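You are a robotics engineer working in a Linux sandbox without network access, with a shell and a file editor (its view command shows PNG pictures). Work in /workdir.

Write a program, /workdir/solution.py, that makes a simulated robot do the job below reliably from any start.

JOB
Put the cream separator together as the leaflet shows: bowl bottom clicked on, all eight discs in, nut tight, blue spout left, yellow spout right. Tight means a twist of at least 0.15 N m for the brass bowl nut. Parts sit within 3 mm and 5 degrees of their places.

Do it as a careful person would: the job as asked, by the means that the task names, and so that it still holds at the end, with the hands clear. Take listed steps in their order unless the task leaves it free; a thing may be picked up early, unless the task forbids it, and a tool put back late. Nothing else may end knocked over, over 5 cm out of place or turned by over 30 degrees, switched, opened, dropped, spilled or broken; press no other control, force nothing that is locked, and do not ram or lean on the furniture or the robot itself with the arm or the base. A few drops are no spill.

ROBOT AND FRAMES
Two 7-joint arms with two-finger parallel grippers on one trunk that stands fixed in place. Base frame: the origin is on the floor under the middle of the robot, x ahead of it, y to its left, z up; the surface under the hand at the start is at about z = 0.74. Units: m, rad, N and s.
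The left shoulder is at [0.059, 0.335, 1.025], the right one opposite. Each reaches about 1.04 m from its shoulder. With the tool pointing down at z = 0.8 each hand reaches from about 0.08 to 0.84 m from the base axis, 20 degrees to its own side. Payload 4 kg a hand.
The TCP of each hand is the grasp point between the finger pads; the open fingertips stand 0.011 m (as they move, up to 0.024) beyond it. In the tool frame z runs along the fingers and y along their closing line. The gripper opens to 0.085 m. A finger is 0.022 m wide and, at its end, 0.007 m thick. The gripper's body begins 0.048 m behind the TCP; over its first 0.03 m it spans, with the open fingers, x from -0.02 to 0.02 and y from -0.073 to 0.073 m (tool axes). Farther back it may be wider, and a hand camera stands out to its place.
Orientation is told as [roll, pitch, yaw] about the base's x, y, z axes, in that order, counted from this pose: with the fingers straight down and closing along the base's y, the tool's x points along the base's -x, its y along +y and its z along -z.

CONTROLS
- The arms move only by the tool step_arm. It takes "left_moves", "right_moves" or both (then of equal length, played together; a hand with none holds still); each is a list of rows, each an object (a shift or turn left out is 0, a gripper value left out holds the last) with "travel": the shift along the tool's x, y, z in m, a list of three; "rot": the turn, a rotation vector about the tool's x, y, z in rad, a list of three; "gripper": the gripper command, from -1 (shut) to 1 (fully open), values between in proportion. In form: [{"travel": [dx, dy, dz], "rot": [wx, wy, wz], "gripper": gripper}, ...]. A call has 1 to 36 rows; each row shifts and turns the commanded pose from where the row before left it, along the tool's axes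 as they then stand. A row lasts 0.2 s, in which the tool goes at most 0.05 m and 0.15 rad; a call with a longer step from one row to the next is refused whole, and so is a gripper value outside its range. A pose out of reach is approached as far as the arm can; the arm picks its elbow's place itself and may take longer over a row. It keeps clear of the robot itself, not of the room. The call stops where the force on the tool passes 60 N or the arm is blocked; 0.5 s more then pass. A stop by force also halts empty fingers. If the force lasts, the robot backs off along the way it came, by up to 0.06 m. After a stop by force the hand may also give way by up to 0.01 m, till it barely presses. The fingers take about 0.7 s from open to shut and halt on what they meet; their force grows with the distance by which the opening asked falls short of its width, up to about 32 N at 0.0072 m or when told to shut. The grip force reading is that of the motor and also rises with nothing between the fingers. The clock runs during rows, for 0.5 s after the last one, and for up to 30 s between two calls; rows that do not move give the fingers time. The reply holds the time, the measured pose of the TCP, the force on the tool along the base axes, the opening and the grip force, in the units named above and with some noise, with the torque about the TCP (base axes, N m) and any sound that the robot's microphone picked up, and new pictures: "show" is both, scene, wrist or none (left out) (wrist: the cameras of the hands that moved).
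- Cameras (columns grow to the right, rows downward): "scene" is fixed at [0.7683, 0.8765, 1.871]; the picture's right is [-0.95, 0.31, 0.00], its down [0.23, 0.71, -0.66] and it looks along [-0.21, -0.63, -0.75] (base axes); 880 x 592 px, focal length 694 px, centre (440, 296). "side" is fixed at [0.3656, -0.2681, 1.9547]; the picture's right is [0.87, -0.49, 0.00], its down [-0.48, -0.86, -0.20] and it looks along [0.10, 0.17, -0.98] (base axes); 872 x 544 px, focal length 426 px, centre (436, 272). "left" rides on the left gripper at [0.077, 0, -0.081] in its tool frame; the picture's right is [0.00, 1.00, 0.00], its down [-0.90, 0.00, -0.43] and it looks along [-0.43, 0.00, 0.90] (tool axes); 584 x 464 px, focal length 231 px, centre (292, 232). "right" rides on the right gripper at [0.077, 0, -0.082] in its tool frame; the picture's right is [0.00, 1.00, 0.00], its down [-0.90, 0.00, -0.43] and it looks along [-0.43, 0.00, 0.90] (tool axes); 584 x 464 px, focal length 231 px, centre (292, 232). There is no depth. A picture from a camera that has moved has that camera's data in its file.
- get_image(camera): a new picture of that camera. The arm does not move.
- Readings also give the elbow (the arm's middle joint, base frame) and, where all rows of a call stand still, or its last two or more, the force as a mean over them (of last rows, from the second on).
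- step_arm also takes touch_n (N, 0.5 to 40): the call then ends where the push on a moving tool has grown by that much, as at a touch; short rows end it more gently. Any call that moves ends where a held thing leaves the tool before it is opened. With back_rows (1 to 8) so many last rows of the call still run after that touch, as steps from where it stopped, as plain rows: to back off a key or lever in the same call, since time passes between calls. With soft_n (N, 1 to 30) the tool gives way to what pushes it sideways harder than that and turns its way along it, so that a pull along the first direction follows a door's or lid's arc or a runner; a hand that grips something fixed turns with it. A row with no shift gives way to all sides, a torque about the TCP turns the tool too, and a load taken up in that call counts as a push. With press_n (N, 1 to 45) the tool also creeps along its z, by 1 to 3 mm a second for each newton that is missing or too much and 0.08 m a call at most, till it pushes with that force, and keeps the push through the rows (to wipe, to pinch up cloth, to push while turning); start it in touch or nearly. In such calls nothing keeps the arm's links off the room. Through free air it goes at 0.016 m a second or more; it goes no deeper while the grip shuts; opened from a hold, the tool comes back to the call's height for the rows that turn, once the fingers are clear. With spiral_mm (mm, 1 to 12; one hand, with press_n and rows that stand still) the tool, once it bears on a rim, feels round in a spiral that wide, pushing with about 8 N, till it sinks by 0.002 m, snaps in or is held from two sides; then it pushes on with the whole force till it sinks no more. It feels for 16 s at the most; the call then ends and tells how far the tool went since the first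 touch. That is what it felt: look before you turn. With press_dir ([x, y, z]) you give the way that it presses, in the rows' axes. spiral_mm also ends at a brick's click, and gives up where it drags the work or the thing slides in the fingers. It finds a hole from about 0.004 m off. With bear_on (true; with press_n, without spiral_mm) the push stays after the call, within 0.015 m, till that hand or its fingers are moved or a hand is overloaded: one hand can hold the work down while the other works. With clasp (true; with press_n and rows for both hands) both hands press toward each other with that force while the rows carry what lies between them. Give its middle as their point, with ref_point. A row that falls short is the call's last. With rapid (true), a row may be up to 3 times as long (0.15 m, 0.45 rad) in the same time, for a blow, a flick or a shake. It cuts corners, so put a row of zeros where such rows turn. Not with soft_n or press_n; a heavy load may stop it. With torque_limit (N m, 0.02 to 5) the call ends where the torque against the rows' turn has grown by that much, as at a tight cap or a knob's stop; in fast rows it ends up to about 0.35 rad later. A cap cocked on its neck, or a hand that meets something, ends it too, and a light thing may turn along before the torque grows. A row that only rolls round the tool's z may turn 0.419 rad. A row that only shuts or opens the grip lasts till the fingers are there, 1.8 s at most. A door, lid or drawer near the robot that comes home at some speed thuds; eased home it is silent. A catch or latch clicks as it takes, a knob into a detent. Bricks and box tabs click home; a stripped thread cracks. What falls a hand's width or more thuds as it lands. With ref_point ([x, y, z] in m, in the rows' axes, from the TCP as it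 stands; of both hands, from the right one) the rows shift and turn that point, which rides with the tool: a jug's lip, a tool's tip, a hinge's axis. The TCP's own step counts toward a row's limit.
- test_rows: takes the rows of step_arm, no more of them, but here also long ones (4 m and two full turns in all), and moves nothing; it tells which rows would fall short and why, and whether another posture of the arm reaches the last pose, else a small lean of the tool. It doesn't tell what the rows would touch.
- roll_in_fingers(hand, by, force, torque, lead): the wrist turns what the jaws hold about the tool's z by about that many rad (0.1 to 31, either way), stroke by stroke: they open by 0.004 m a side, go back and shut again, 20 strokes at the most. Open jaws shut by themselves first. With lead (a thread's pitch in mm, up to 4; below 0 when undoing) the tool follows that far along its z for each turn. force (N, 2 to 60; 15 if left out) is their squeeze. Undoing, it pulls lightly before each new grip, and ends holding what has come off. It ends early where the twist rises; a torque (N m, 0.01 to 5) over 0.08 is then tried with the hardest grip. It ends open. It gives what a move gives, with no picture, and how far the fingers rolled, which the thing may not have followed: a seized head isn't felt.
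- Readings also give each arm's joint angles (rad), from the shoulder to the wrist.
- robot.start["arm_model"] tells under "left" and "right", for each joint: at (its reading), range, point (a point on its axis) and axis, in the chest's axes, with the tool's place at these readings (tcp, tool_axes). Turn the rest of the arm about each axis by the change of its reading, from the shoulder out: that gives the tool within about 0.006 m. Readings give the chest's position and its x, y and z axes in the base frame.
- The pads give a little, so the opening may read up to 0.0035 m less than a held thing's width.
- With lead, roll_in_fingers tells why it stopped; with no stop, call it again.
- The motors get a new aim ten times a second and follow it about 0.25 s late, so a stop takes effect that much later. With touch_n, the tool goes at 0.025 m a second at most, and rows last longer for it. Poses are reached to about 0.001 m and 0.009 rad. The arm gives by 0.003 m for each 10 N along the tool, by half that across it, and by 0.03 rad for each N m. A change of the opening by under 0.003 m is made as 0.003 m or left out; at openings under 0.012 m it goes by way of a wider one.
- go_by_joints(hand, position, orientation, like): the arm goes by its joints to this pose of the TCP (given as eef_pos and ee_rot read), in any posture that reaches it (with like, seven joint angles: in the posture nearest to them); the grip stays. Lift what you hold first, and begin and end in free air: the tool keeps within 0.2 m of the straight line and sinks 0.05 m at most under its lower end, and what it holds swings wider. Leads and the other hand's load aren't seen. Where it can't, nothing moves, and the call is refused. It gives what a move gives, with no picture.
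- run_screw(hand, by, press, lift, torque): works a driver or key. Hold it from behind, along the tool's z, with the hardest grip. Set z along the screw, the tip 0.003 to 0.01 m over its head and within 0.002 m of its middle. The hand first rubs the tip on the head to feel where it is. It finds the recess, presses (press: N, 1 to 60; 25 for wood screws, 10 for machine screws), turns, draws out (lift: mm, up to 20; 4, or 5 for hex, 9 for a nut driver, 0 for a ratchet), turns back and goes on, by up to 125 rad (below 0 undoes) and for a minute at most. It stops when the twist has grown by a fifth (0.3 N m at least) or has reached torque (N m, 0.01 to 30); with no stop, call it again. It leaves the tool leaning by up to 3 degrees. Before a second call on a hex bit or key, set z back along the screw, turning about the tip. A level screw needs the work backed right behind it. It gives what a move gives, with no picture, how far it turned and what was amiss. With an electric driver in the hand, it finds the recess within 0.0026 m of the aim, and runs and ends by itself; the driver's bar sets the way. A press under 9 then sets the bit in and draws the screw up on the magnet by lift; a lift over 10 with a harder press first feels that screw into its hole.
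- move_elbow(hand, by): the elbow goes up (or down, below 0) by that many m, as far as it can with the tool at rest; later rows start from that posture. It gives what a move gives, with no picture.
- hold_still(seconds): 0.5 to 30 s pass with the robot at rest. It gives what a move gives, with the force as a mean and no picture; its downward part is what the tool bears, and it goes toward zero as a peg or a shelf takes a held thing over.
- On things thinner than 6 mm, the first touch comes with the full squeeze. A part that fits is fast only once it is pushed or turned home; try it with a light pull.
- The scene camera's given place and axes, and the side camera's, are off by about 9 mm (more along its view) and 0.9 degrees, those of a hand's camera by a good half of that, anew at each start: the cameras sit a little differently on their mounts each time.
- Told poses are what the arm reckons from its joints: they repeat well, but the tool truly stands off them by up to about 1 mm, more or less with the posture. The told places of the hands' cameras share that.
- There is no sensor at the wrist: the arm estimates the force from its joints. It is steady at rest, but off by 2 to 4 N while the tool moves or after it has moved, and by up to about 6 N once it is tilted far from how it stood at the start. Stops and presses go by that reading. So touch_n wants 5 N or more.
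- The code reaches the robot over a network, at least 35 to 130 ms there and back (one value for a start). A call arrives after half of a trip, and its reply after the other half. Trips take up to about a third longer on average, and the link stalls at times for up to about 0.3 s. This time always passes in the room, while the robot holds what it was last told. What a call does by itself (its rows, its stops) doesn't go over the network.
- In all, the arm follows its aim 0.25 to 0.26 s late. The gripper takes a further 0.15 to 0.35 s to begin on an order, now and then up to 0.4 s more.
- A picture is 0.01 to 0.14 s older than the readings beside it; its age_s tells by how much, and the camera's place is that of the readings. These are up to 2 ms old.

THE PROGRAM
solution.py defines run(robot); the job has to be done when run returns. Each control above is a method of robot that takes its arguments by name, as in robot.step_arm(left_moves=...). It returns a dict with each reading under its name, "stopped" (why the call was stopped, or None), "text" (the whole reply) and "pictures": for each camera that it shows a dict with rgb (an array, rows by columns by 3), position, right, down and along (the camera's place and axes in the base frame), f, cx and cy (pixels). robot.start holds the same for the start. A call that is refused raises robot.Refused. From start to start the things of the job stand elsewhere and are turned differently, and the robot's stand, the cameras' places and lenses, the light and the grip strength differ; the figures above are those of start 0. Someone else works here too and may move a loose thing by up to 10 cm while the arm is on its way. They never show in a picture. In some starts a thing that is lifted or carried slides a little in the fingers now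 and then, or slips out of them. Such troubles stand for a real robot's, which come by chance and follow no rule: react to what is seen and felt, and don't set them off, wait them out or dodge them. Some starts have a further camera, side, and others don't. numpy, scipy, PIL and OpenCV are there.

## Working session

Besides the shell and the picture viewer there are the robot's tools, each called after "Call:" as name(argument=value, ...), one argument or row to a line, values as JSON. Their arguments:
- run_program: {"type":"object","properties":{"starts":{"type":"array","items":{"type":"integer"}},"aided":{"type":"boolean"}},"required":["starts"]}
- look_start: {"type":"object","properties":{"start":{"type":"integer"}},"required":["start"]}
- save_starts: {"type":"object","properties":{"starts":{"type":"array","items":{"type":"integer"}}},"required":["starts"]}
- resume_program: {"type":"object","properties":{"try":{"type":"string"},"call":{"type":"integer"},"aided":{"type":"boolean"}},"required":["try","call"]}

Start 0 reads:
t: 0.0
left_eef_pos: [0.497, 0.2191, 1.0245]
left_ee_rot: [0.002, 0.001, 0.002]
left_wrist_force: [0.0, 0.0, 0.0]
left_moment: [0.0, 0.0, 0.0]
left_opening: 0.0853
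left_finger_force: 0.1
left_joint angles: [-0.133, 0.421, -0.569, 1.468, 0.229, 1.323, 2.686]
left_elbow: [0.2259, 0.358, 1.41]
right_eef_pos: [0.5025, -0.2075, 1.0318]
right_ee_rot: [0.0, 0.0, -0.002]
right_wrist_force: [0.0, 0.0, 0.0]
right_moment: [0.0, 0.0, 0.0]
right_opening: 0.0853
right_finger_force: 0.0
right_joint angles: [-0.351, 0.583, -1.07, 1.414, 0.508, 1.44, 2.428]
right_elbow: [0.27, -0.4157, 1.3791]
chest position: [-0.0, -0.0002, 1.0248]
chest axes: [[1.0, -0.0004, 0.0], [0.0004, 1.0, 0.0], [0.0, 0.0, 1.0]]
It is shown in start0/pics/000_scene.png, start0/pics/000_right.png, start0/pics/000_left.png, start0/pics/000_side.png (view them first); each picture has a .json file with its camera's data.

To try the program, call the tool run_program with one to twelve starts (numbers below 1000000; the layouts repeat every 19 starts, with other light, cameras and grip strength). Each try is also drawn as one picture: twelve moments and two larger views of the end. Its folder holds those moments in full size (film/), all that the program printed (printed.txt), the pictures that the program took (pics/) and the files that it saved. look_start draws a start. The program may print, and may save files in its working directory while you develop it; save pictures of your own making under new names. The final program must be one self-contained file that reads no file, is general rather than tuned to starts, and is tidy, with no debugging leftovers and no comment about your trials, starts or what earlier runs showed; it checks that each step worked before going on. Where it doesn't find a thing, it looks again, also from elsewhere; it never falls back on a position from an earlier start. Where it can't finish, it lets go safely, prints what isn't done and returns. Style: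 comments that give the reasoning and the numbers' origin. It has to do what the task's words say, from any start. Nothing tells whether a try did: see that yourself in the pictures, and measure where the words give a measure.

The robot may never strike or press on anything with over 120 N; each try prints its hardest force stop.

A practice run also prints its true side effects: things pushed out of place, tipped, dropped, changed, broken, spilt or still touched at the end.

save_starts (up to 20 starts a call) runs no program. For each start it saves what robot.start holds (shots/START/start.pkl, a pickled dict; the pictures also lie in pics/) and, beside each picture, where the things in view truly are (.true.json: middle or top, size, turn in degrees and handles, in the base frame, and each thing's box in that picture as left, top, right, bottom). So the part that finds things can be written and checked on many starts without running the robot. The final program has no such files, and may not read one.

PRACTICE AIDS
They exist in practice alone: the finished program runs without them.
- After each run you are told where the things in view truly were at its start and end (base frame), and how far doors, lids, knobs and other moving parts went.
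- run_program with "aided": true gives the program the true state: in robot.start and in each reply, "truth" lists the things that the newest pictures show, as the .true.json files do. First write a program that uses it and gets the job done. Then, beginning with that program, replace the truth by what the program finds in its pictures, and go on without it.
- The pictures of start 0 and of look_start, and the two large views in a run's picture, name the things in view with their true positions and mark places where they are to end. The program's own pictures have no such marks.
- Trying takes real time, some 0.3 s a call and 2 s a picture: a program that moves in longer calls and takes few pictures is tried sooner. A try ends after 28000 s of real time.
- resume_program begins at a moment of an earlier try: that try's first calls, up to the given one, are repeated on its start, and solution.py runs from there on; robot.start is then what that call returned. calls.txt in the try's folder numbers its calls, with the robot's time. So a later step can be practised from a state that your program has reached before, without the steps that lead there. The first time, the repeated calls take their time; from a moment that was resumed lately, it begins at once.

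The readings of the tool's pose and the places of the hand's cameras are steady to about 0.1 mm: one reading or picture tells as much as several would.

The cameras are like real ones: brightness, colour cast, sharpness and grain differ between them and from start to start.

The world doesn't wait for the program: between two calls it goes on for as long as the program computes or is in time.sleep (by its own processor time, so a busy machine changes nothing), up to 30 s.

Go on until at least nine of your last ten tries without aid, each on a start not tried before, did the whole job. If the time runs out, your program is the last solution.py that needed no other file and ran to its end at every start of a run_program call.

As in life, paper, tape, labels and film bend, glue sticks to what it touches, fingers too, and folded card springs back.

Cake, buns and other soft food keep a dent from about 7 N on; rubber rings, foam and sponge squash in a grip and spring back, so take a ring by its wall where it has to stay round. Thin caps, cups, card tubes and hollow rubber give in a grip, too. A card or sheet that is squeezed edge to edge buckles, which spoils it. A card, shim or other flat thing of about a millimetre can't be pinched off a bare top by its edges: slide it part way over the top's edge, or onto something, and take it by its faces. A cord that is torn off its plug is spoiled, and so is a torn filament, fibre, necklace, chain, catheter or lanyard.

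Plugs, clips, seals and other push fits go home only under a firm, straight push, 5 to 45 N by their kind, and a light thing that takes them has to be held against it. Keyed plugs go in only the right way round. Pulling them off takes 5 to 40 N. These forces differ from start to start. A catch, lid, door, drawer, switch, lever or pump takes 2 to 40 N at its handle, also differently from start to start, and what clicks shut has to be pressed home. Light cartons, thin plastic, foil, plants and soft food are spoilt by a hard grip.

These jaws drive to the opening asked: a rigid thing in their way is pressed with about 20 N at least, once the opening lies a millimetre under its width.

```bash
cd /workdir; ls -laR . | head -60; cat start0/pics/*.json; nproc; free -g; python3 -c "import cv2, scipy, numpy; print(cv2.__version__, scipy.__version__, numpy.__version__)"; pip list 2>/dev/null
```

```text
.:
total 16
drwxr-xr-x  4 agent agent 4096 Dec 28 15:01 .
drwxr-xr-x 22 root  root  4096 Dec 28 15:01 ..
drwxr-xr-x  2 agent agent 4096 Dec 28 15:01 pics
drwxr-xr-x  3 agent agent 4096 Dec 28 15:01 start0

./pics:
total 8
drwxr-xr-x 2 agent agent 4096 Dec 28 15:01 .
drwxr-xr-x 4 agent agent 4096 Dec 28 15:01 ..

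./start0:
total 12
drwxr-xr-x 3 agent agent 4096 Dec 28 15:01 .
drwxr-xr-x 4 agent agent 4096 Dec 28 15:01 ..
drwxr-xr-x 2 agent agent 4096 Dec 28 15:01 pics

./start0/pics:
total 2248
drwxr-xr-x 2 agent agent   4096 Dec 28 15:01 .
drwxr-xr-x 3 agent agent   4096 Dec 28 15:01 ..
-rw-r--r-- 1 agent agent    194 Jan  1  1970 000_left.json
-rw-r--r-- 1 agent agent 385621 Jan  1  1970 000_left.png
-rw-r--r-- 1 agent agent    197 Jan  1  1970 000_right.json
-rw-r--r-- 1 agent agent 442542 Jan  1  1970 000_right.png
-rw-r--r-- 1 agent agent    196 Jan  1  1970 000_scene.json
-rw-r--r-- 1 agent agent 747751 Jan  1  1970 000_scene.png
-rw-r--r-- 1 agent agent    198 Jan  1  1970 000_side.json
-rw-r--r-- 1 agent agent 690938 Jan  1  1970 000_side.png
{"position": [0.4202, 0.2193, 1.1058], "right": [-0.0013, 1.0, 0.001], "down": [0.9033, 0.0007, 0.4292], "along": [0.4292, 0.0015, -0.9033], "f": 231.4, "cx": 292.0, "cy": 232.0, "age_s": 0.035}{"position": [0.4253, -0.2076, 1.1122], "right": [0.002, 1.0, -0.0005], "down": [0.9023, -0.0016, 0.4312], "along": [0.4312, -0.0013, -0.9023], "f": 231.4, "cx": 292.0, "cy": 232.0, "age_s": 0.036}{"position": [0.7683, 0.8765, 1.871], "right": [-0.9505, 0.3107, 0.0], "down": [0.2323, 0.7108, -0.664], "along": [-0.2063, -0.6311, -0.7478], "f": 693.9, "cx": 440.0, "cy": 296.0, "age_s": 0.042}{"position": [0.3656, -0.2681, 1.9547], "right": [0.8742, -0.4855, 0.0], "down": [-0.4759, -0.8569, -0.198], "along": [0.0961, 0.1731, -0.9802], "f": 426.2, "cx": 436.0, "cy": 272.0, "age_s": 0.034}2
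               total        used        free      shared  buff/cache   available
Mem:               3           0           3           0           0           3
Swap:              0           0           0
4.12.0 1.16.1 2.3.5
```

View /workdir/start0/pics/000_scene.png

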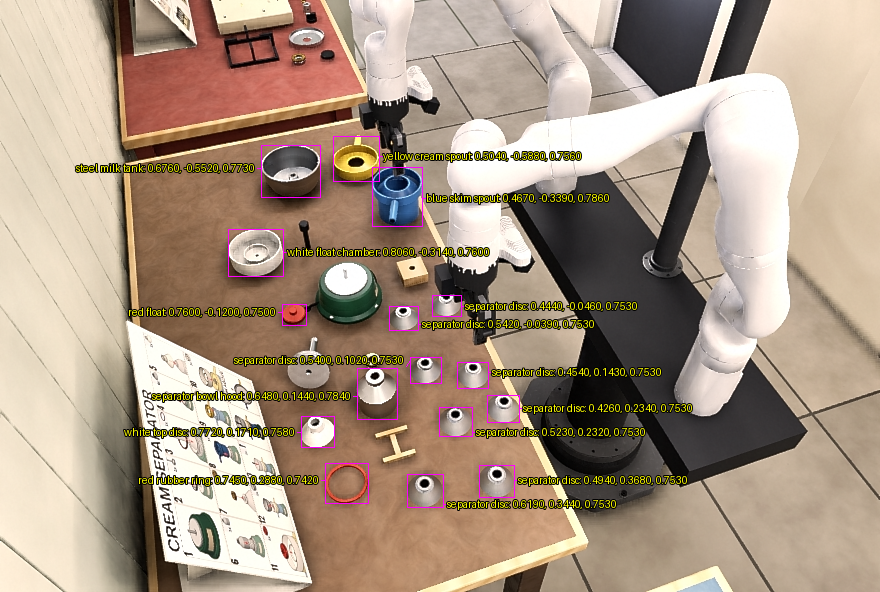

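View /workdir/start0/pics/000_right.png

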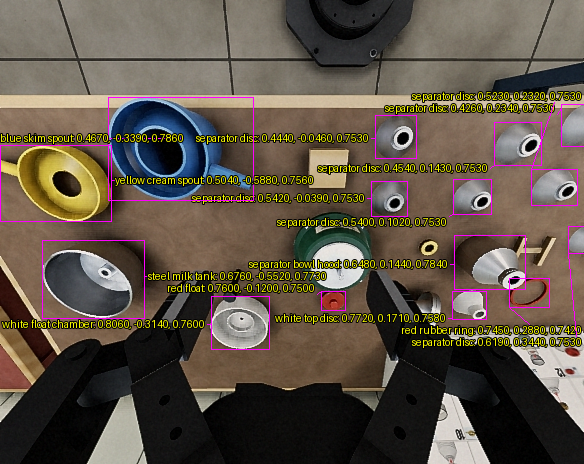

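View /workdir/start0/pics/000_left.png

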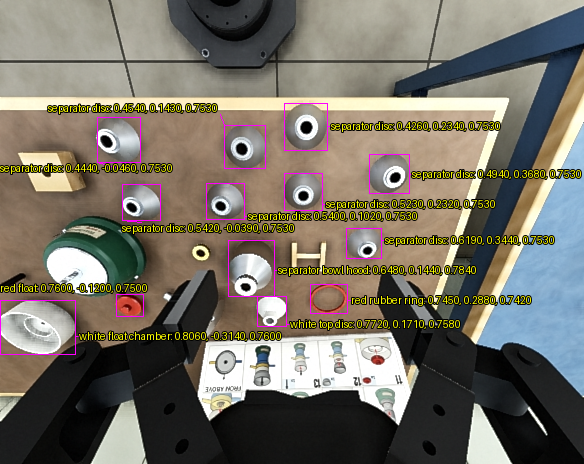

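View /workdir/start0/pics/000_side.png

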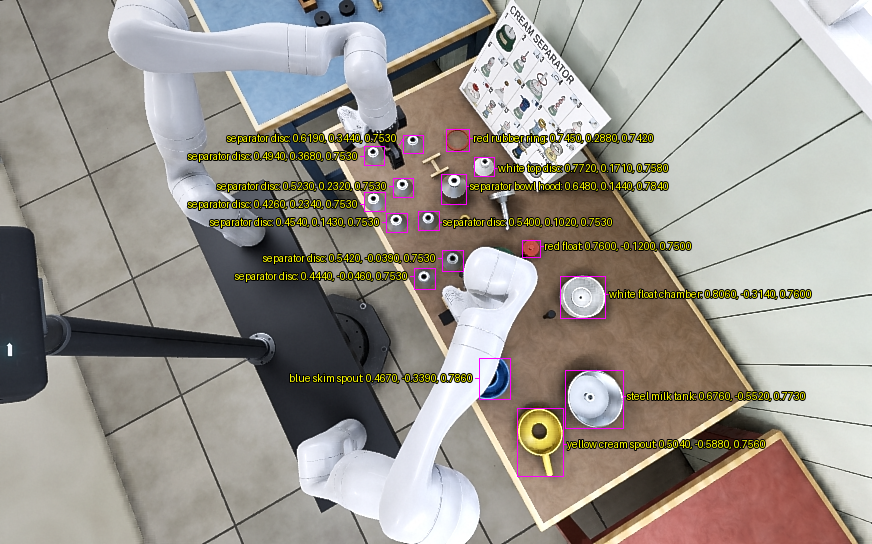

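Call:
save_starts(
  starts=[0,1,2,3,4,5,6,7,8,9,10,11,12,13,14,15,16,17,18],
)

```text
shots/0: start.pkl, pics/000_scene.true.json, pics/000_right.true.json, pics/000_left.true.json, pics/000_side.true.json
shots/1: start.pkl, pics/000_scene.true.json, pics/000_right.true.json, pics/000_left.true.json, pics/000_side.true.json
shots/2: start.pkl, pics/000_scene.true.json, pics/000_right.true.json, pics/000_left.true.json, pics/000_side.true.json
shots/3: start.pkl, pics/000_scene.true.json, pics/000_right.true.json, pics/000_left.true.json, pics/000_side.true.json
shots/4: start.pkl, pics/000_scene.true.json, pics/000_right.true.json, pics/000_left.true.json, pics/000_side.true.json
shots/5: start.pkl, pics/000_scene.true.json, pics/000_right.true.json, pics/000_left.true.json, pics/000_side.true.json
shots/6: start.pkl, pics/000_scene.true.json, pics/000_right.true.json, pics/000_left.true.json, pics/000_side.true.json
shots/7: start.pkl, pics/000_scene.true.json, pics/000_right.true.json, pics/000_left.true.json, pics/000_side.true.json
shots/8: start.pkl, pics/000_scene.true.json, pics/000_right.true.json, pics/000_left.true.json, pics/000_side.true.json
shots/9: start.pkl, pics/000_scene.true.json, pics/000_right.true.json, pics/000_left.true.json, pics/000_side.true.json
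shots/10: start.pkl, pics/000_scene.true.json, pics/000_right.true.json, pics/000_left.true.json, pics/000_side.true.json
shots/11: start.pkl, pics/000_scene.true.json, pics/000_right.true.json, pics/000_left.true.json, pics/000_side.true.json
shots/12: start.pkl, pics/000_scene.true.json, pics/000_right.true.json, pics/000_left.true.json, pics/000_side.true.json
shots/13: start.pkl, pics/000_scene.true.json, pics/000_right.true.json, pics/000_left.true.json, pics/000_side.true.json
shots/14: start.pkl, pics/000_scene.true.json, pics/000_right.true.json, pics/000_left.true.json, pics/000_side.true.json
shots/15: start.pkl, pics/000_scene.true.json, pics/000_right.true.json, pics/000_left.true.json, pics/000_side.true.json
shots/16: start.pkl, pics/000_scene.true.json, pics/000_right.true.json, pics/000_left.true.json, pics/000_side.true.json
shots/17: start.pkl, pics/000_scene.true.json, pics/000_right.true.json, pics/000_left.true.json, pics/000_side.true.json
shots/18: start.pkl, pics/000_scene.true.json, pics/000_right.true.json, pics/000_left.true.json, pics/000_side.true.json
```

```bash
cd /workdir; ls shots/0 shots/0/pics; cat shots/0/pics/000_scene.true.json; echo; python3 -c "
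import pickle
s=pickle.load(open('shots/0/start.pkl','rb'))
for k,v in s.items():
    if k=='pictures':
        for c,p in v.items(): print(c,{a:(b if a!='rgb' else b.shape) for a,b in p.items()})
    else: print(k,':',v)
"
```

```text
shots/0:
pics
start.pkl

shots/0/pics:
000_left.json
000_left.png
000_left.true.json
000_right.json
000_right.png
000_right.true.json
000_scene.json
000_scene.png
000_scene.true.json
000_side.json
000_side.png
000_side.true.json
{"time_s": 0.0, "things": [{"name": "red rubber ring", "centre": [0.745, 0.288, 0.742], "size": [0.074, 0.074, 0.005], "yaw": -81.0, "tilt": 0, "foot_top_z": [0.74, 0.745], "box": [325, 463, 368, 503]}, {"name": "separator disc", "centre": [0.444, -0.046, 0.753], "size": [0.063, 0.061, 0.026], "yaw": 99.0, "tilt": 0, "foot_top_z": [0.74, 0.766], "box": [432, 295, 461, 316]}, {"name": "separator disc", "centre": [0.454, 0.143, 0.753], "size": [0.063, 0.061, 0.026], "yaw": -173.0, "tilt": 0, "foot_top_z": [0.74, 0.766], "box": [457, 362, 488, 388]}, {"name": "separator disc", "centre": [0.426, 0.234, 0.753], "size": [0.063, 0.061, 0.026], "yaw": -94.0, "tilt": 0, "foot_top_z": [0.74, 0.766], "box": [487, 395, 519, 422]}, {"name": "separator disc", "centre": [0.494, 0.368, 0.753], "size": [0.063, 0.061, 0.026], "yaw": 121.0, "tilt": 0, "foot_top_z": [0.74, 0.766], "box": [479, 465, 514, 497]}, {"name": "separator disc", "centre": [0.542, -0.039, 0.753], "size": [0.063, 0.061, 0.026], "yaw": -163.0, "tilt": 0, "foot_top_z": [0.74, 0.766], "box": [389, 306, 418, 330]}, {"name": "separator disc", "centre": [0.54, 0.102, 0.753], "size": [0.063, 0.061, 0.026], "yaw": -94.0, "tilt": 0, "foot_top_z": [0.74, 0.766], "box": [410, 357, 441, 383]}, {"name": "separator disc", "centre": [0.523, 0.232, 0.753], "size": [0.063, 0.061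, 0.026], "yaw": -7.0, "tilt": 0, "foot_top_z": [0.74, 0.766], "box": [439, 407, 472, 436]}, {"name": "separator disc", "centre": [0.619, 0.344, 0.753], "size": [0.063, 0.061, 0.026], "yaw": -34.0, "tilt": 0, "foot_top_z": [0.74, 0.766], "box": [407, 474, 443, 507]}, {"name": "white top disc", "centre": [0.772, 0.171, 0.758], "size": [0.063, 0.061, 0.036], "yaw": -125.0, "tilt": 0, "foot_top_z": [0.74, 0.776], "box": [301, 416, 334, 447]}, {"name": "separator bowl hood", "centre": [0.648, 0.144, 0.784], "size": [0.074, 0.074, 0.088], "yaw": -91.0, "tilt": 0, "foot_top_z": [0.74, 0.828], "box": [357, 368, 397, 419]}, {"name": "blue skim spout", "centre": [0.467, -0.339, 0.786], "size": [0.171, 0.116, 0.092], "yaw": -112.0, "tilt": 0, "foot_top_z": [0.74, 0.832], "box": [372, 167, 422, 226]}, {"name": "yellow cream spout", "centre": [0.504, -0.588, 0.756], "size": [0.171, 0.116, 0.032], "yaw": -107.0, "tilt": 0, "foot_top_z": [0.74, 0.772], "box": [333, 136, 379, 181]}, {"name": "white float chamber", "centre": [0.806, -0.314, 0.76], "size": [0.116, 0.116, 0.04], "yaw": -18.0, "tilt": 0, "foot_top_z": [0.74, 0.78], "box": [228, 229, 283, 276]}, {"name": "red float", "centre": [0.76, -0.12, 0.75], "size": [0.05, 0.05, 0.021], "yaw": -51.0, "tilt": 0, "foot_top_z": [0.74, 0.761], "box": [282, 304, 306, 325]}, {"name": "steel milk tank", "centre": [0.676, -0.552, 0.773], "size": [0.14, 0.14, 0.066], "yaw": 87.0, "tilt": 0, "foot_top_z": [0.74, 0.806], "box": [261, 145, 320, 197]}]}
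stopped : None
text : t: 0.0
left_eef_pos: [0.497, 0.2191, 1.0245]
left_ee_rot: [0.002, 0.001, 0.002]
left_wrist_force: [0.0, 0.0, 0.0]
left_moment: [0.0, 0.0, 0.0]
left_opening: 0.0853
left_finger_force: 0.1
left_joint angles: [-0.133, 0.421, -0.569, 1.468, 0.229, 1.323, 2.686]
left_elbow: [0.2259, 0.358, 1.41]
right_eef_pos: [0.5025, -0.2075, 1.0318]
right_ee_rot: [0.0, 0.0, -0.002]
right_wrist_force: [0.0, 0.0, 0.0]
right_moment: [0.0, 0.0, 0.0]
right_opening: 0.0853
right_finger_force: 0.0
right_joint angles: [-0.351, 0.583, -1.07, 1.414, 0.508, 1.44, 2.428]
right_elbow: [0.27, -0.4157, 1.3791]
chest position: [-0.0, -0.0002, 1.0248]
chest axes: [[1.0, -0.0004, 0.0], [0.0004, 1.0, 0.0], [0.0, 0.0, 1.0]]
t : 0.0
left_eef_pos : [0.497, 0.2191, 1.0245]
left_ee_rot : [0.002, 0.001, 0.002]
left_wrist_force : [0.0, 0.0, 0.0]
left_moment : [0.0, 0.0, 0.0]
left_opening : 0.0853
left_finger_force : 0.1
left_joint angles : [-0.133, 0.421, -0.569, 1.468, 0.229, 1.323, 2.686]
left_elbow : [0.2259, 0.358, 1.41]
right_eef_pos : [0.5025, -0.2075, 1.0318]
right_ee_rot : [0.0, 0.0, -0.002]
right_wrist_force : [0.0, 0.0, 0.0]
right_moment : [0.0, 0.0, 0.0]
right_opening : 0.0853
right_finger_force : 0.0
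right_joint angles : [-0.351, 0.583, -1.07, 1.414, 0.508, 1.44, 2.428]
right_elbow : [0.27, -0.4157, 1.3791]
chest position : [-0.0, -0.0002, 1.0248]
chest axes : [[1.0, -0.0004, 0.0], [0.0004, 1.0, 0.0], [0.0, 0.0, 1.0]]
scene {'position': array([0.7683, 0.8765, 1.871 ]), 'right': array([-0.9505,  0.3107,  0.    ]), 'down': array([ 0.2323,  0.7108, -0.664 ]), 'along': array([-0.2063, -0.6311, -0.7478]), 'f': 693.9, 'cx': 440.0, 'cy': 296.0, 'age_s': 0.042, 'rgb': (592, 880, 3)}
right {'position': array([ 0.4253, -0.2076,  1.1122]), 'right': array([ 2.e-03,  1.e+00, -5.e-04]), 'down': array([ 0.9023, -0.0016,  0.4312]), 'along': array([ 0.4312, -0.0013, -0.9023]), 'f': 231.4, 'cx': 292.0, 'cy': 232.0, 'age_s': 0.036, 'rgb': (464, 584, 3)}
left {'position': array([0.4202, 0.2193, 1.1058]), 'right': array([-0.0013,  1.    ,  0.001 ]), 'down': array([9.033e-01, 7.000e-04, 4.292e-01]), 'along': array([ 0.4292,  0.0015, -0.9033]), 'f': 231.4, 'cx': 292.0, 'cy': 232.0, 'age_s': 0.035, 'rgb': (464, 584, 3)}
side {'position': array([ 0.3656, -0.2681,  1.9547]), 'right': array([ 0.8742, -0.4855,  0.    ]), 'down': array([-0.4759, -0.8569, -0.198 ]), 'along': array([ 0.0961,  0.1731, -0.9802]), 'f': 426.2, 'cx': 436.0, 'cy': 272.0, 'age_s': 0.034, 'rgb': (544, 872, 3)}
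arm_model : {'left': {'at': [-0.13195, 0.41993, -0.56845, 1.46712, 0.22934, 1.32279, 2.68606], 'range': [[-3.05433, 3.05433], [-2.19911, 2.19911], [-3.05433, 3.05433], [0.03491, 2.53073], [-3.05433, 3.05433], [-2.04204, 2.04204], [-3.05433, 3.05433]], 'point': [[0.06, 0.33, -0.1284], [0.0593, 0.3353, 0.0], [0.1435, 0.3529, 0.1921], [0.2261, 0.3585, 0.3856], [0.4053, 0.2642, 0.3354], [0.4975, 0.2191, 0.3093], [0.4972, 0.2192, 0.1418]], 'axis': [[0.0, 0.0, -1.0], [-0.1315, 0.9913, 0.0], [0.4042, 0.0536, 0.9131], [0.3764, 0.9001, -0.2195], [0.871, -0.4246, -0.2473], [0.4384, 0.8988, 0.0008], [-0.0013, 0.0015, -1.0]], 'slides': [False, False, False, False, False, False, False], 'tcp': [0.497, 0.2194, -0.0002], 'tool_axes': [[-1.0, -0.0017, 0.0013], [-0.0017, 1.0, 0.0015], [-0.0013, 0.0015, -1.0]]}, 'right': {'at': [-0.34994, 0.58259, -1.06954, 1.41354, 0.50841, 1.43955, 2.42723], 'range': [[-3.05433, 3.05433], [-2.19911, 2.19911], [-3.05433, 3.05433], [0.03491, 2.53073], [-3.05433, 3.05433], [-2.04204, 2.04204], [-3.05433, 3.05433]], 'point': [[0.06, -0.33, -0.1284], [0.0582, -0.335, 0.0], [0.1647, -0.3807, 0.1757], [0.2701, -0.4159, 0.3544], [0.4232, -0.2764, 0.3303], [0.5025, -0.2076, 0.3165], [0.5025, -0.2074, 0.1491]], 'axis': [[0.0, 0.0, 1.0], [0.3429, 0.9394, 0.0], [-0.5169, 0.1887, -0.835], [-0.5231, 0.7025, 0.4826], [-0.7502, -0.6482, 0.1304], [-0.6538, 0.7567, 0.0], [-0.0004, -0.0003, 1.0]], 'slides': [False, False, False, False, False, False, False], 'tcp': [0.5025, -0.2073, 0.007], 'tool_axes': [[-1.0, 0.0018, -0.0004], [0.0018, 1.0, 0.0003], [0.0004, 0.0003, -1.0]]}}
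```

View /workdir/shots/0/pics/000_scene.png

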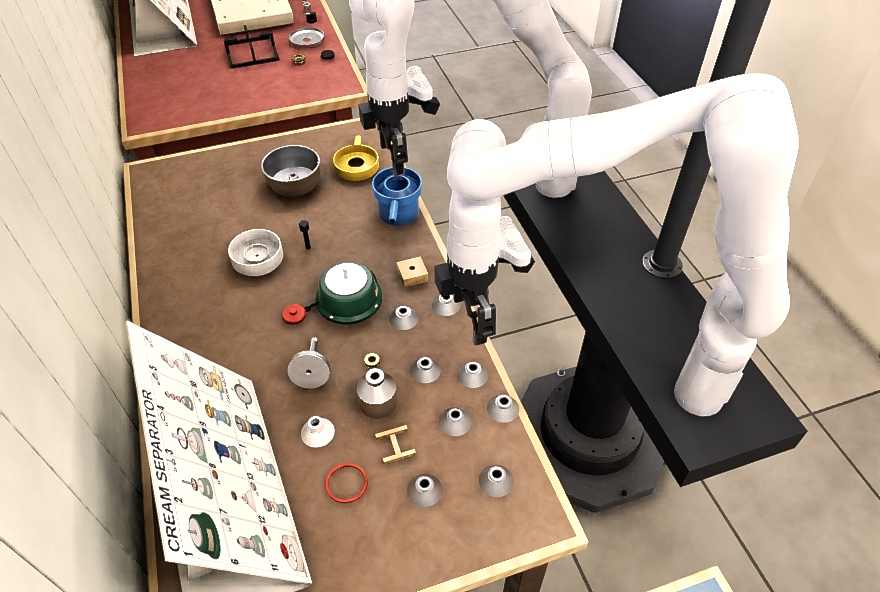

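```bash
cd /workdir; python3 -c "
import json,glob
for s in range(19):
    names={}
    for f in glob.glob(f'shots/{s}/pics/*.true.json'):
        for t in json.load(open(f))['things']:
            names[(t['name'],tuple(t['centre']))]=t
    print('---',s)
    for k,t in sorted(names.items()):
        if 'separator disc' in k[0]: continue
        print('  ',t['name'],t['centre'],t['size'],t['yaw'],t['tilt'],t['foot_top_z'],[x for x in t if x not in ('name','centre','size','yaw','tilt','foot_top_z','box')])
    print('   discs',[ (k[1][:2],t['tilt']) for k,t in sorted(names.items()) if 'separator disc' in k[0]])
" | head -150
python3 -c "
from PIL import Image
for k in range(0,19,4):
    W=Image.new('RGB',(1760,1184))
    for i in range(4):
        if k+i<19:
            W.paste(Image.open(f'shots/{k+i}/pics/000_scene.png'),((i%2)*880,(i//2)*592))
    W.save(f'pics/m{k}.png')
"
```

```text
--- 0
   blue skim spout [0.467, -0.339, 0.786] [0.171, 0.116, 0.092] -112.0 0 [0.74, 0.832] []
   red float [0.76, -0.12, 0.75] [0.05, 0.05, 0.021] -51.0 0 [0.74, 0.761] []
   red rubber ring [0.745, 0.288, 0.742] [0.074, 0.074, 0.005] -81.0 0 [0.74, 0.745] []
   separator bowl hood [0.648, 0.144, 0.784] [0.074, 0.074, 0.088] -91.0 0 [0.74, 0.828] []
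   steel milk tank [0.676, -0.552, 0.773] [0.14, 0.14, 0.066] 87.0 0 [0.74, 0.806] []
   white float chamber [0.806, -0.314, 0.76] [0.116, 0.116, 0.04] -18.0 0 [0.74, 0.78] []
   white top disc [0.772, 0.171, 0.758] [0.063, 0.061, 0.036] -125.0 0 [0.74, 0.776] []
   yellow cream spout [0.504, -0.588, 0.756] [0.171, 0.116, 0.032] -107.0 0 [0.74, 0.772] []
   discs [((0.426, 0.234), 0), ((0.444, -0.046), 0), ((0.454, 0.143), 0), ((0.494, 0.368), 0), ((0.523, 0.232), 0), ((0.54, 0.102), 0), ((0.542, -0.039), 0), ((0.619, 0.344), 0)]
--- 1
   blue skim spout [0.439, -0.368, 0.786] [0.171, 0.116, 0.092] -86.0 0 [0.74, 0.832] []
   red float [0.578, -0.32, 0.75] [0.05, 0.05, 0.021] -68.0 0 [0.74, 0.761] []
   red rubber ring [0.52, 0.374, 0.742] [0.074, 0.074, 0.005] 166.0 0 [0.74, 0.745] []
   separator bowl hood [0.704, 0.245, 0.784] [0.074, 0.074, 0.088] 95.0 0 [0.74, 0.828] []
   steel milk tank [0.703, -0.47, 0.773] [0.14, 0.14, 0.066] -145.0 0 [0.74, 0.806] []
   white float chamber [0.731, -0.245, 0.76] [0.116, 0.116, 0.04] -73.0 0 [0.74, 0.78] []
   white top disc [0.633, 0.123, 0.758] [0.063, 0.061, 0.036] -89.0 0 [0.74, 0.776] []
   yellow cream spout [0.454, -0.577, 0.756] [0.171, 0.116, 0.032] -48.0 0 [0.74, 0.772] []
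   discs [((0.39, -0.07), 0), ((0.391, 0.144), 0), ((0.398, 0.256), 0), ((0.417, 0.018), 0), ((0.503, 0.263), 0), ((0.505, 0.181), 0), ((0.51, -0.015), 0), ((0.514, 0.096), 0)]
--- 2
   blue skim spout [0.482, -0.262, 0.786] [0.171, 0.116, 0.092] -82.0 0 [0.74, 0.832] []
   red float [0.684, -0.194, 0.75] [0.05, 0.05, 0.021] 99.0 0 [0.74, 0.761] []
   red rubber ring [0.779, 0.324, 0.742] [0.074, 0.074, 0.005] 161.0 0 [0.74, 0.745] []
   separator bowl hood [0.64, 0.201, 0.784] [0.074, 0.074, 0.088] -89.0 0 [0.74, 0.828] []
   steel milk tank [0.759, -0.427, 0.773] [0.14, 0.14, 0.066] 155.0 0 [0.74, 0.806] []
   white float chamber [0.854, -0.166, 0.76] [0.116, 0.116, 0.04] 19.0 0 [0.74, 0.78] []
   white top disc [0.739, 0.11, 0.758] [0.063, 0.061, 0.036] 173.0 0 [0.74, 0.776] []
   yellow cream spout [0.524, -0.555, 0.756] [0.171, 0.116, 0.032] -137.0 0 [0.74, 0.772] []
   discs [((0.448, 0.357), 0), ((0.456, 0.047), 0), ((0.463, 0.138), 0), ((0.472, 0.216), 0), ((0.547, 0.341), 0), ((0.553, 0.152), 0), ((0.555, 0.231), 0), ((0.585, 0.057), 0)]
--- 3
   blue skim spout [0.488, -0.188, 0.786] [0.171, 0.116, 0.092] -80.0 0 [0.74, 0.832] []
   red float [0.78, -0.006, 0.75] [0.05, 0.05, 0.021] -122.0 0 [0.74, 0.761] []
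   red rubber ring [0.681, 0.457, 0.748] [0.074, 0.074, 0.005] -86.0 8 [0.738, 0.757] []
   separator bowl hood [0.672, 0.273, 0.784] [0.074, 0.074, 0.088] -66.0 0 [0.74, 0.828] []
   steel milk tank [0.876, -0.356, 0.773] [0.14, 0.14, 0.066] 166.0 0 [0.74, 0.806] []
   white float chamber [0.729, -0.17, 0.76] [0.116, 0.116, 0.04] -171.0 0 [0.74, 0.78] []
   white top disc [0.773, 0.256, 0.758] [0.063, 0.061, 0.036] -5.0 0 [0.74, 0.776] []
   yellow cream spout [0.567, -0.351, 0.756] [0.171, 0.116, 0.032] 22.0 0 [0.74, 0.772] []
   discs [((0.441, 0.444), 0), ((0.446, 0.348), 0), ((0.454, 0.115), 0), ((0.454, 0.216), 0), ((0.553, 0.473), 0), ((0.562, 0.24), 0), ((0.565, 0.34), 0), ((0.566, 0.141), 0)]
--- 4
   blue skim spout [0.415, -0.191, 0.786] [0.171, 0.116, 0.092] -2.0 0 [0.74, 0.832] []
   red float [0.592, -0.182, 0.75] [0.05, 0.05, 0.021] -80.0 0 [0.74, 0.761] []
   red rubber ring [0.628, 0.366, 0.742] [0.074, 0.074, 0.005] -131.0 0 [0.74, 0.745] []
   separator bowl hood [0.561, 0.203, 0.784] [0.074, 0.074, 0.088] 97.0 0 [0.74, 0.828] []
   steel milk tank [0.623, -0.409, 0.773] [0.14, 0.14, 0.066] 90.0 0 [0.74, 0.806] []
   white float chamber [0.729, -0.186, 0.76] [0.116, 0.116, 0.04] -85.0 0 [0.74, 0.78] []
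   white top disc [0.671, 0.202, 0.758] [0.063, 0.061, 0.036] 163.0 0 [0.74, 0.776] []
   yellow cream spout [0.434, -0.477, 0.756] [0.171, 0.116, 0.032] -158.0 0 [0.74, 0.772] []
   discs [((0.342, 0.398), 0), ((0.344, 0.291), 0), ((0.364, 0.092), 0), ((0.369, 0.202), 0), ((0.463, 0.189), 0), ((0.463, 0.294), 0), ((0.467, 0.081), 0), ((0.486, 0.431), 0)]
--- 5
   blue skim spout [0.427, -0.235, 0.786] [0.171, 0.116, 0.092] -96.0 0 [0.74, 0.832] []
   red float [0.631, -0.231, 0.75] [0.05, 0.05, 0.021] -137.0 0 [0.74, 0.761] []
   red rubber ring [0.695, 0.303, 0.742] [0.074, 0.074, 0.005] 74.0 0 [0.74, 0.745] []
   separator bowl hood [0.593, 0.185, 0.784] [0.074, 0.074, 0.088] -90.0 0 [0.74, 0.828] []
   steel milk tank [0.694, -0.466, 0.773] [0.14, 0.14, 0.066] 38.0 0 [0.74, 0.806] []
   white float chamber [0.811, -0.192, 0.76] [0.116, 0.116, 0.04] -139.0 0 [0.74, 0.78] []
   white top disc [0.71, 0.122, 0.758] [0.063, 0.061, 0.036] -41.0 0 [0.74, 0.776] []
   yellow cream spout [0.504, -0.533, 0.756] [0.171, 0.116, 0.032] 95.0 0 [0.74, 0.772] []
   discs [((0.374, 0.039), 0), ((0.388, 0.128), 0), ((0.401, 0.242), 0), ((0.447, 0.421), 0), ((0.487, 0.149), 0), ((0.49, 0.319), 0), ((0.505, 0.231), 0), ((0.519, 0.054), 0)]
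--- 6
   blue skim spout [0.365, -0.243, 0.786] [0.171, 0.116, 0.092] 70.0 0 [0.74, 0.832] []
   red float [0.674, -0.05, 0.75] [0.05, 0.05, 0.021] 120.0 0 [0.74, 0.761] []
   red rubber ring [0.507, 0.478, 0.742] [0.074, 0.074, 0.005] -77.0 0 [0.74, 0.745] []
   separator bowl hood [0.493, 0.235, 0.784] [0.074, 0.074, 0.088] -90.0 0 [0.74, 0.828] []
   steel milk tank [0.587, -0.447, 0.773] [0.14, 0.14, 0.066] 57.0 0 [0.74, 0.806] []
   white float chamber [0.613, -0.207, 0.76] [0.116, 0.116, 0.04] 116.0 0 [0.74, 0.78] []
   white top disc [0.577, 0.236, 0.758] [0.063, 0.061, 0.036] -86.0 0 [0.74, 0.776] []
   yellow cream spout [0.388, -0.5, 0.756] [0.171, 0.116, 0.032] 76.0 0 [0.74, 0.772] []
   discs [((0.259, 0.1), 0), ((0.301, 0.19), 0), ((0.307, 0.293), 0), ((0.314, 0.424), 0), ((0.361, 0.046), 0), ((0.389, 0.179), 0), ((0.39, 0.29), 0), ((0.405, 0.374), 0)]
--- 7
   blue skim spout [0.394, -0.2, 0.786] [0.171, 0.116, 0.092] 107.0 0 [0.74, 0.832] []
   red float [0.545, -0.152, 0.75] [0.05, 0.05, 0.021] -67.0 0 [0.74, 0.761] []
   red rubber ring [0.617, 0.406, 0.742] [0.074, 0.074, 0.005] -137.0 0 [0.74, 0.745] []
   separator bowl hood [0.555, 0.241, 0.784] [0.074, 0.074, 0.088] -95.0 0 [0.74, 0.828] []
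   steel milk tank [0.66, -0.312, 0.773] [0.14, 0.14, 0.066] 10.0 0 [0.74, 0.806] []
   white float chamber [0.768, -0.032, 0.76] [0.116, 0.116, 0.04] 126.0 0 [0.74, 0.78] []
   white top disc [0.677, 0.249, 0.758] [0.063, 0.061, 0.036] 86.0 0 [0.74, 0.776] []
   yellow cream spout [0.425, -0.444, 0.756] [0.171, 0.116, 0.032] 22.0 0 [0.74, 0.772] []
   discs [((0.354, 0.391), 0), ((0.362, 0.293), 0), ((0.363, 0.085), 0), ((0.367, 0.181), 0), ((0.446, 0.426), 0), ((0.45, 0.086), 0), ((0.455, 0.291), 0), ((0.46, 0.191), 0)]
--- 8
   blue skim spout [0.394, -0.282, 0.786] [0.171, 0.116, 0.092] -79.0 0 [0.74, 0.832] []
   red float [0.539, -0.313, 0.75] [0.05, 0.05, 0.021] -168.0 0 [0.74, 0.761] []
   red rubber ring [0.546, 0.29, 0.745] [0.074, 0.074, 0.005] 3.0 3 [0.74, 0.75] []
   separator bowl hood [0.655, 0.334, 0.784] [0.074, 0.074, 0.088] -149.0 0 [0.74, 0.828] []
   steel milk tank [0.642, -0.461, 0.773] [0.14, 0.14, 0.066] -117.0 0 [0.74, 0.806] []
   white float chamber [0.654, -0.18, 0.76] [0.116, 0.116, 0.04] 92.0 0 [0.74, 0.78] []
   white top disc [0.604, 0.174, 0.758] [0.063, 0.061, 0.036] -79.0 0 [0.74, 0.776] []
   yellow cream spout [0.405, -0.498, 0.756] [0.171, 0.116, 0.032] -125.0 0 [0.74, 0.772] []
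   discs [((0.364, 0.038), 0), ((0.367, 0.144), 0), ((0.372, 0.316), 0), ((0.373, 0.23), 0), ((0.456, 0.144), 0), ((0.456, 0.272), 0), ((0.463, 0.039), 0), ((0.523, 0.464), 0)]
--- 9
   blue skim spout [0.456, -0.255, 0.786] [0.171, 0.116, 0.092] -84.0 0 [0.74, 0.832] []
   red float [0.697, -0.15, 0.75] [0.05, 0.05, 0.021] -14.0 0 [0.74, 0.761] []
   red rubber ring [0.692, 0.381, 0.742] [0.074, 0.074, 0.005] 15.0 0 [0.74, 0.745] []
   separator bowl hood [0.444, 0.417, 0.784] [0.074, 0.074, 0.088] 18.0 0 [0.74, 0.828] []
   steel milk tank [0.699, -0.538, 0.773] [0.14, 0.14, 0.066] -167.0 0 [0.74, 0.806] []
   white float chamber [0.635, -0.265, 0.76] [0.116, 0.116, 0.04] 7.0 0 [0.74, 0.78] []
   white top disc [0.717, 0.198, 0.758] [0.063, 0.061, 0.036] -34.0 0 [0.74, 0.776] []
   yellow cream spout [0.488, -0.46, 0.756] [0.171, 0.116, 0.032] 36.0 0 [0.74, 0.772] []
   discs [((0.401, 0.228), 0), ((0.409, 0.114), 0), ((0.413, 0.324), 0), ((0.474, 0.017), 0), ((0.494, 0.225), 0), ((0.496, 0.31), 0), ((0.501, 0.128), 0), ((0.599, 0.097), 0)]
--- 10
   blue skim spout [0.34, -0.114, 0.786] [0.171, 0.116, 0.092] -86.0 0 [0.74, 0.832] []
   red float [0.707, -0.025, 0.75] [0.05, 0.05, 0.021] 149.0 0 [0.74, 0.761] []
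   red rubber ring [0.539, 0.54, 0.742] [0.074, 0.074, 0.005] 115.0 0 [0.74, 0.745] []
   separator bowl hood [0.489, 0.304, 0.784] [0.074, 0.074, 0.088] -87.0 0 [0.74, 0.828] []
   steel milk tank [0.636, -0.348, 0.773] [0.14, 0.14, 0.066] 92.0 0 [0.74, 0.806] []
   white float chamber [0.578, -0.144, 0.76] [0.116, 0.116, 0.04] -108.0 0 [0.74, 0.78] []
   white top disc [0.605, 0.331, 0.758] [0.063, 0.061, 0.036] 177.0 0 [0.74, 0.776] []
   yellow cream spout [0.39, -0.332, 0.756] [0.171, 0.116, 0.032] 11.0 0 [0.74, 0.772] []
   discs [((0.287, 0.265), 0), ((0.293, 0.143), 0), ((0.31, 0.52), 0), ((0.318, 0.375), 0), ((0.399, 0.131), 0), ((0.405, 0.288), 0), ((0.41, 0.493), 0), ((0.411, 0.391), 0)]
--- 11
   blue skim spout [0.483, -0.177, 0.786] [0.171, 0.116, 0.092] -79.0 0 [0.74, 0.832] []
   red float [0.809, -0.058, 0.75] [0.05, 0.05, 0.021] -179.0 0 [0.74, 0.761] []
   red rubber ring [0.651, 0.507, 0.742] [0.074, 0.074, 0.005] 108.0 0 [0.74, 0.745] []
   separator bowl hood [0.775, 0.456, 0.784] [0.074, 0.074, 0.088] -144.0 0 [0.74, 0.828] []
   steel milk tank [0.709, -0.354, 0.773] [0.14, 0.14, 0.066] -99.0 0 [0.74, 0.806] []
   white float chamber [0.67, -0.185, 0.76] [0.116, 0.116, 0.04] -82.0 0 [0.74, 0.78] []
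   white top disc [0.74, 0.327, 0.758] [0.063, 0.061, 0.036] -165.0 0 [0.74, 0.776] []
   yellow cream spout [0.502, -0.464, 0.756] [0.171, 0.116, 0.032] 24.0 0 [0.74, 0.772] []
   discs [((0.438, 0.099), 0), ((0.444, 0.542), 0), ((0.464, 0.19), 0), ((0.477, 0.286), 0), ((0.482, 0.435), 0), ((0.555, 0.331), 0), ((0.558, 0.118), 0), ((0.628, 0.225), 0)]
--- 12
   blue skim spout [0.366, -0.252, 0.786] [0.171, 0.116, 0.092] -36.0 0 [0.74, 0.832] []
   red float [0.686, -0.089, 0.75] [0.05, 0.05, 0.021] 76.0 0 [0.74, 0.761] []
   red rubber ring [0.667, 0.287, 0.742] [0.074, 0.074, 0.005] 84.0 0 [0.74, 0.745] []
   separator bowl hood [0.547, 0.188, 0.784] [0.074, 0.074, 0.088] -85.0 0 [0.74, 0.828] []
   steel milk tank [0.609, -0.523, 0.773] [0.14, 0.14, 0.066] -91.0 0 [0.74, 0.806] []
   white float chamber [0.564, -0.258, 0.76] [0.116, 0.116, 0.04] -16.0 0 [0.74, 0.78] []
   white top disc [0.648, 0.184, 0.758] [0.063, 0.061, 0.036] -78.0 0 [0.74, 0.776] []
   yellow cream spout [0.415, -0.476, 0.756] [0.171, 0.116, 0.032] 25.0 0 [0.74, 0.772] []
   discs [((0.332, 0.27), 0), ((0.338, 0.168), 0), ((0.363, 0.413), 0), ((0.384, 0.027), 0), ((0.436, 0.147), 0), ((0.449, 0.28), 0), ((0.474, 0.04), 0), ((0.573, 0.394), 0)]
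--- 13
   blue skim spout [0.425, -0.241, 0.786] [0.171, 0.116, 0.092] -96.0 0 [0.74, 0.832] []
   red float [0.305, -0.061, 0.75] [0.05, 0.05, 0.021] -115.0 0 [0.74, 0.761] []
   red rubber ring [0.6, 0.341, 0.748] [0.074, 0.074, 0.005] 40.0 8 [0.738, 0.758] []
   separator bowl hood [0.724, 0.008, 0.784] [0.074, 0.074, 0.088] -67.0 0 [0.74, 0.828] []
   steel milk tank [0.61, -0.394, 0.773] [0.14, 0.14, 0.066] 93.0 0 [0.74, 0.806] []
   white float chamber [0.739, -0.148, 0.76] [0.116, 0.116, 0.04] 129.0 0 [0.74, 0.78] []
   white top disc [0.644, 0.198, 0.758] [0.063, 0.061, 0.036] 135.0 0 [0.74, 0.776] []
   yellow cream spout [0.396, -0.478, 0.756] [0.171, 0.116, 0.032] 138.0 0 [0.74, 0.772] []
   discs [((0.327, 0.422), 0), ((0.336, 0.27), 0), ((0.342, 0.177), 0), ((0.375, 0.089), 0), ((0.429, 0.468), 0), ((0.43, 0.283), 0), ((0.456, 0.192), 0), ((0.468, 0.046), 0)]
--- 14
   blue skim spout [0.542, -0.295, 0.786] [0.171, 0.116, 0.092] -110.0 0 [0.74, 0.832] []
   red float [0.872, -0.163, 0.75] [0.05, 0.05, 0.021] -44.0 0 [0.74, 0.761] []
   red rubber ring [0.733, 0.278, 0.748] [0.074, 0.074, 0.005] -31.0 8 [0.74, 0.756] []
   separator bowl hood [0.664, 0.102, 0.784] [0.074, 0.074, 0.088] -97.0 0 [0.74, 0.828] []
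   steel milk tank [0.745, -0.554, 0.773] [0.14, 0.14, 0.066] -51.0 0 [0.74, 0.806] []
   white float chamber [0.838, -0.319, 0.76] [0.116, 0.116, 0.04] 1.0 0 [0.74, 0.78] []
   white top disc [0.777, 0.163, 0.758] [0.063, 0.061, 0.036] 176.0 0 [0.74, 0.776] []
   yellow cream spout [0.512, -0.509, 0.756] [0.171, 0.116, 0.032] 26.0 0 [0.74, 0.772] []
   discs [((0.44, -0.034), 0), ((0.451, 0.279), 0), ((0.455, 0.179), 0), ((0.459, 0.089), 0), ((0.543, -0.034), 0), ((0.551, 0.093), 0), ((0.58, 0.225), 0), ((0.612, 0.384), 0)]Exception ignored on flushing sys.stdout:
BrokenPipeError: [Errno 32] Broken pipe
```

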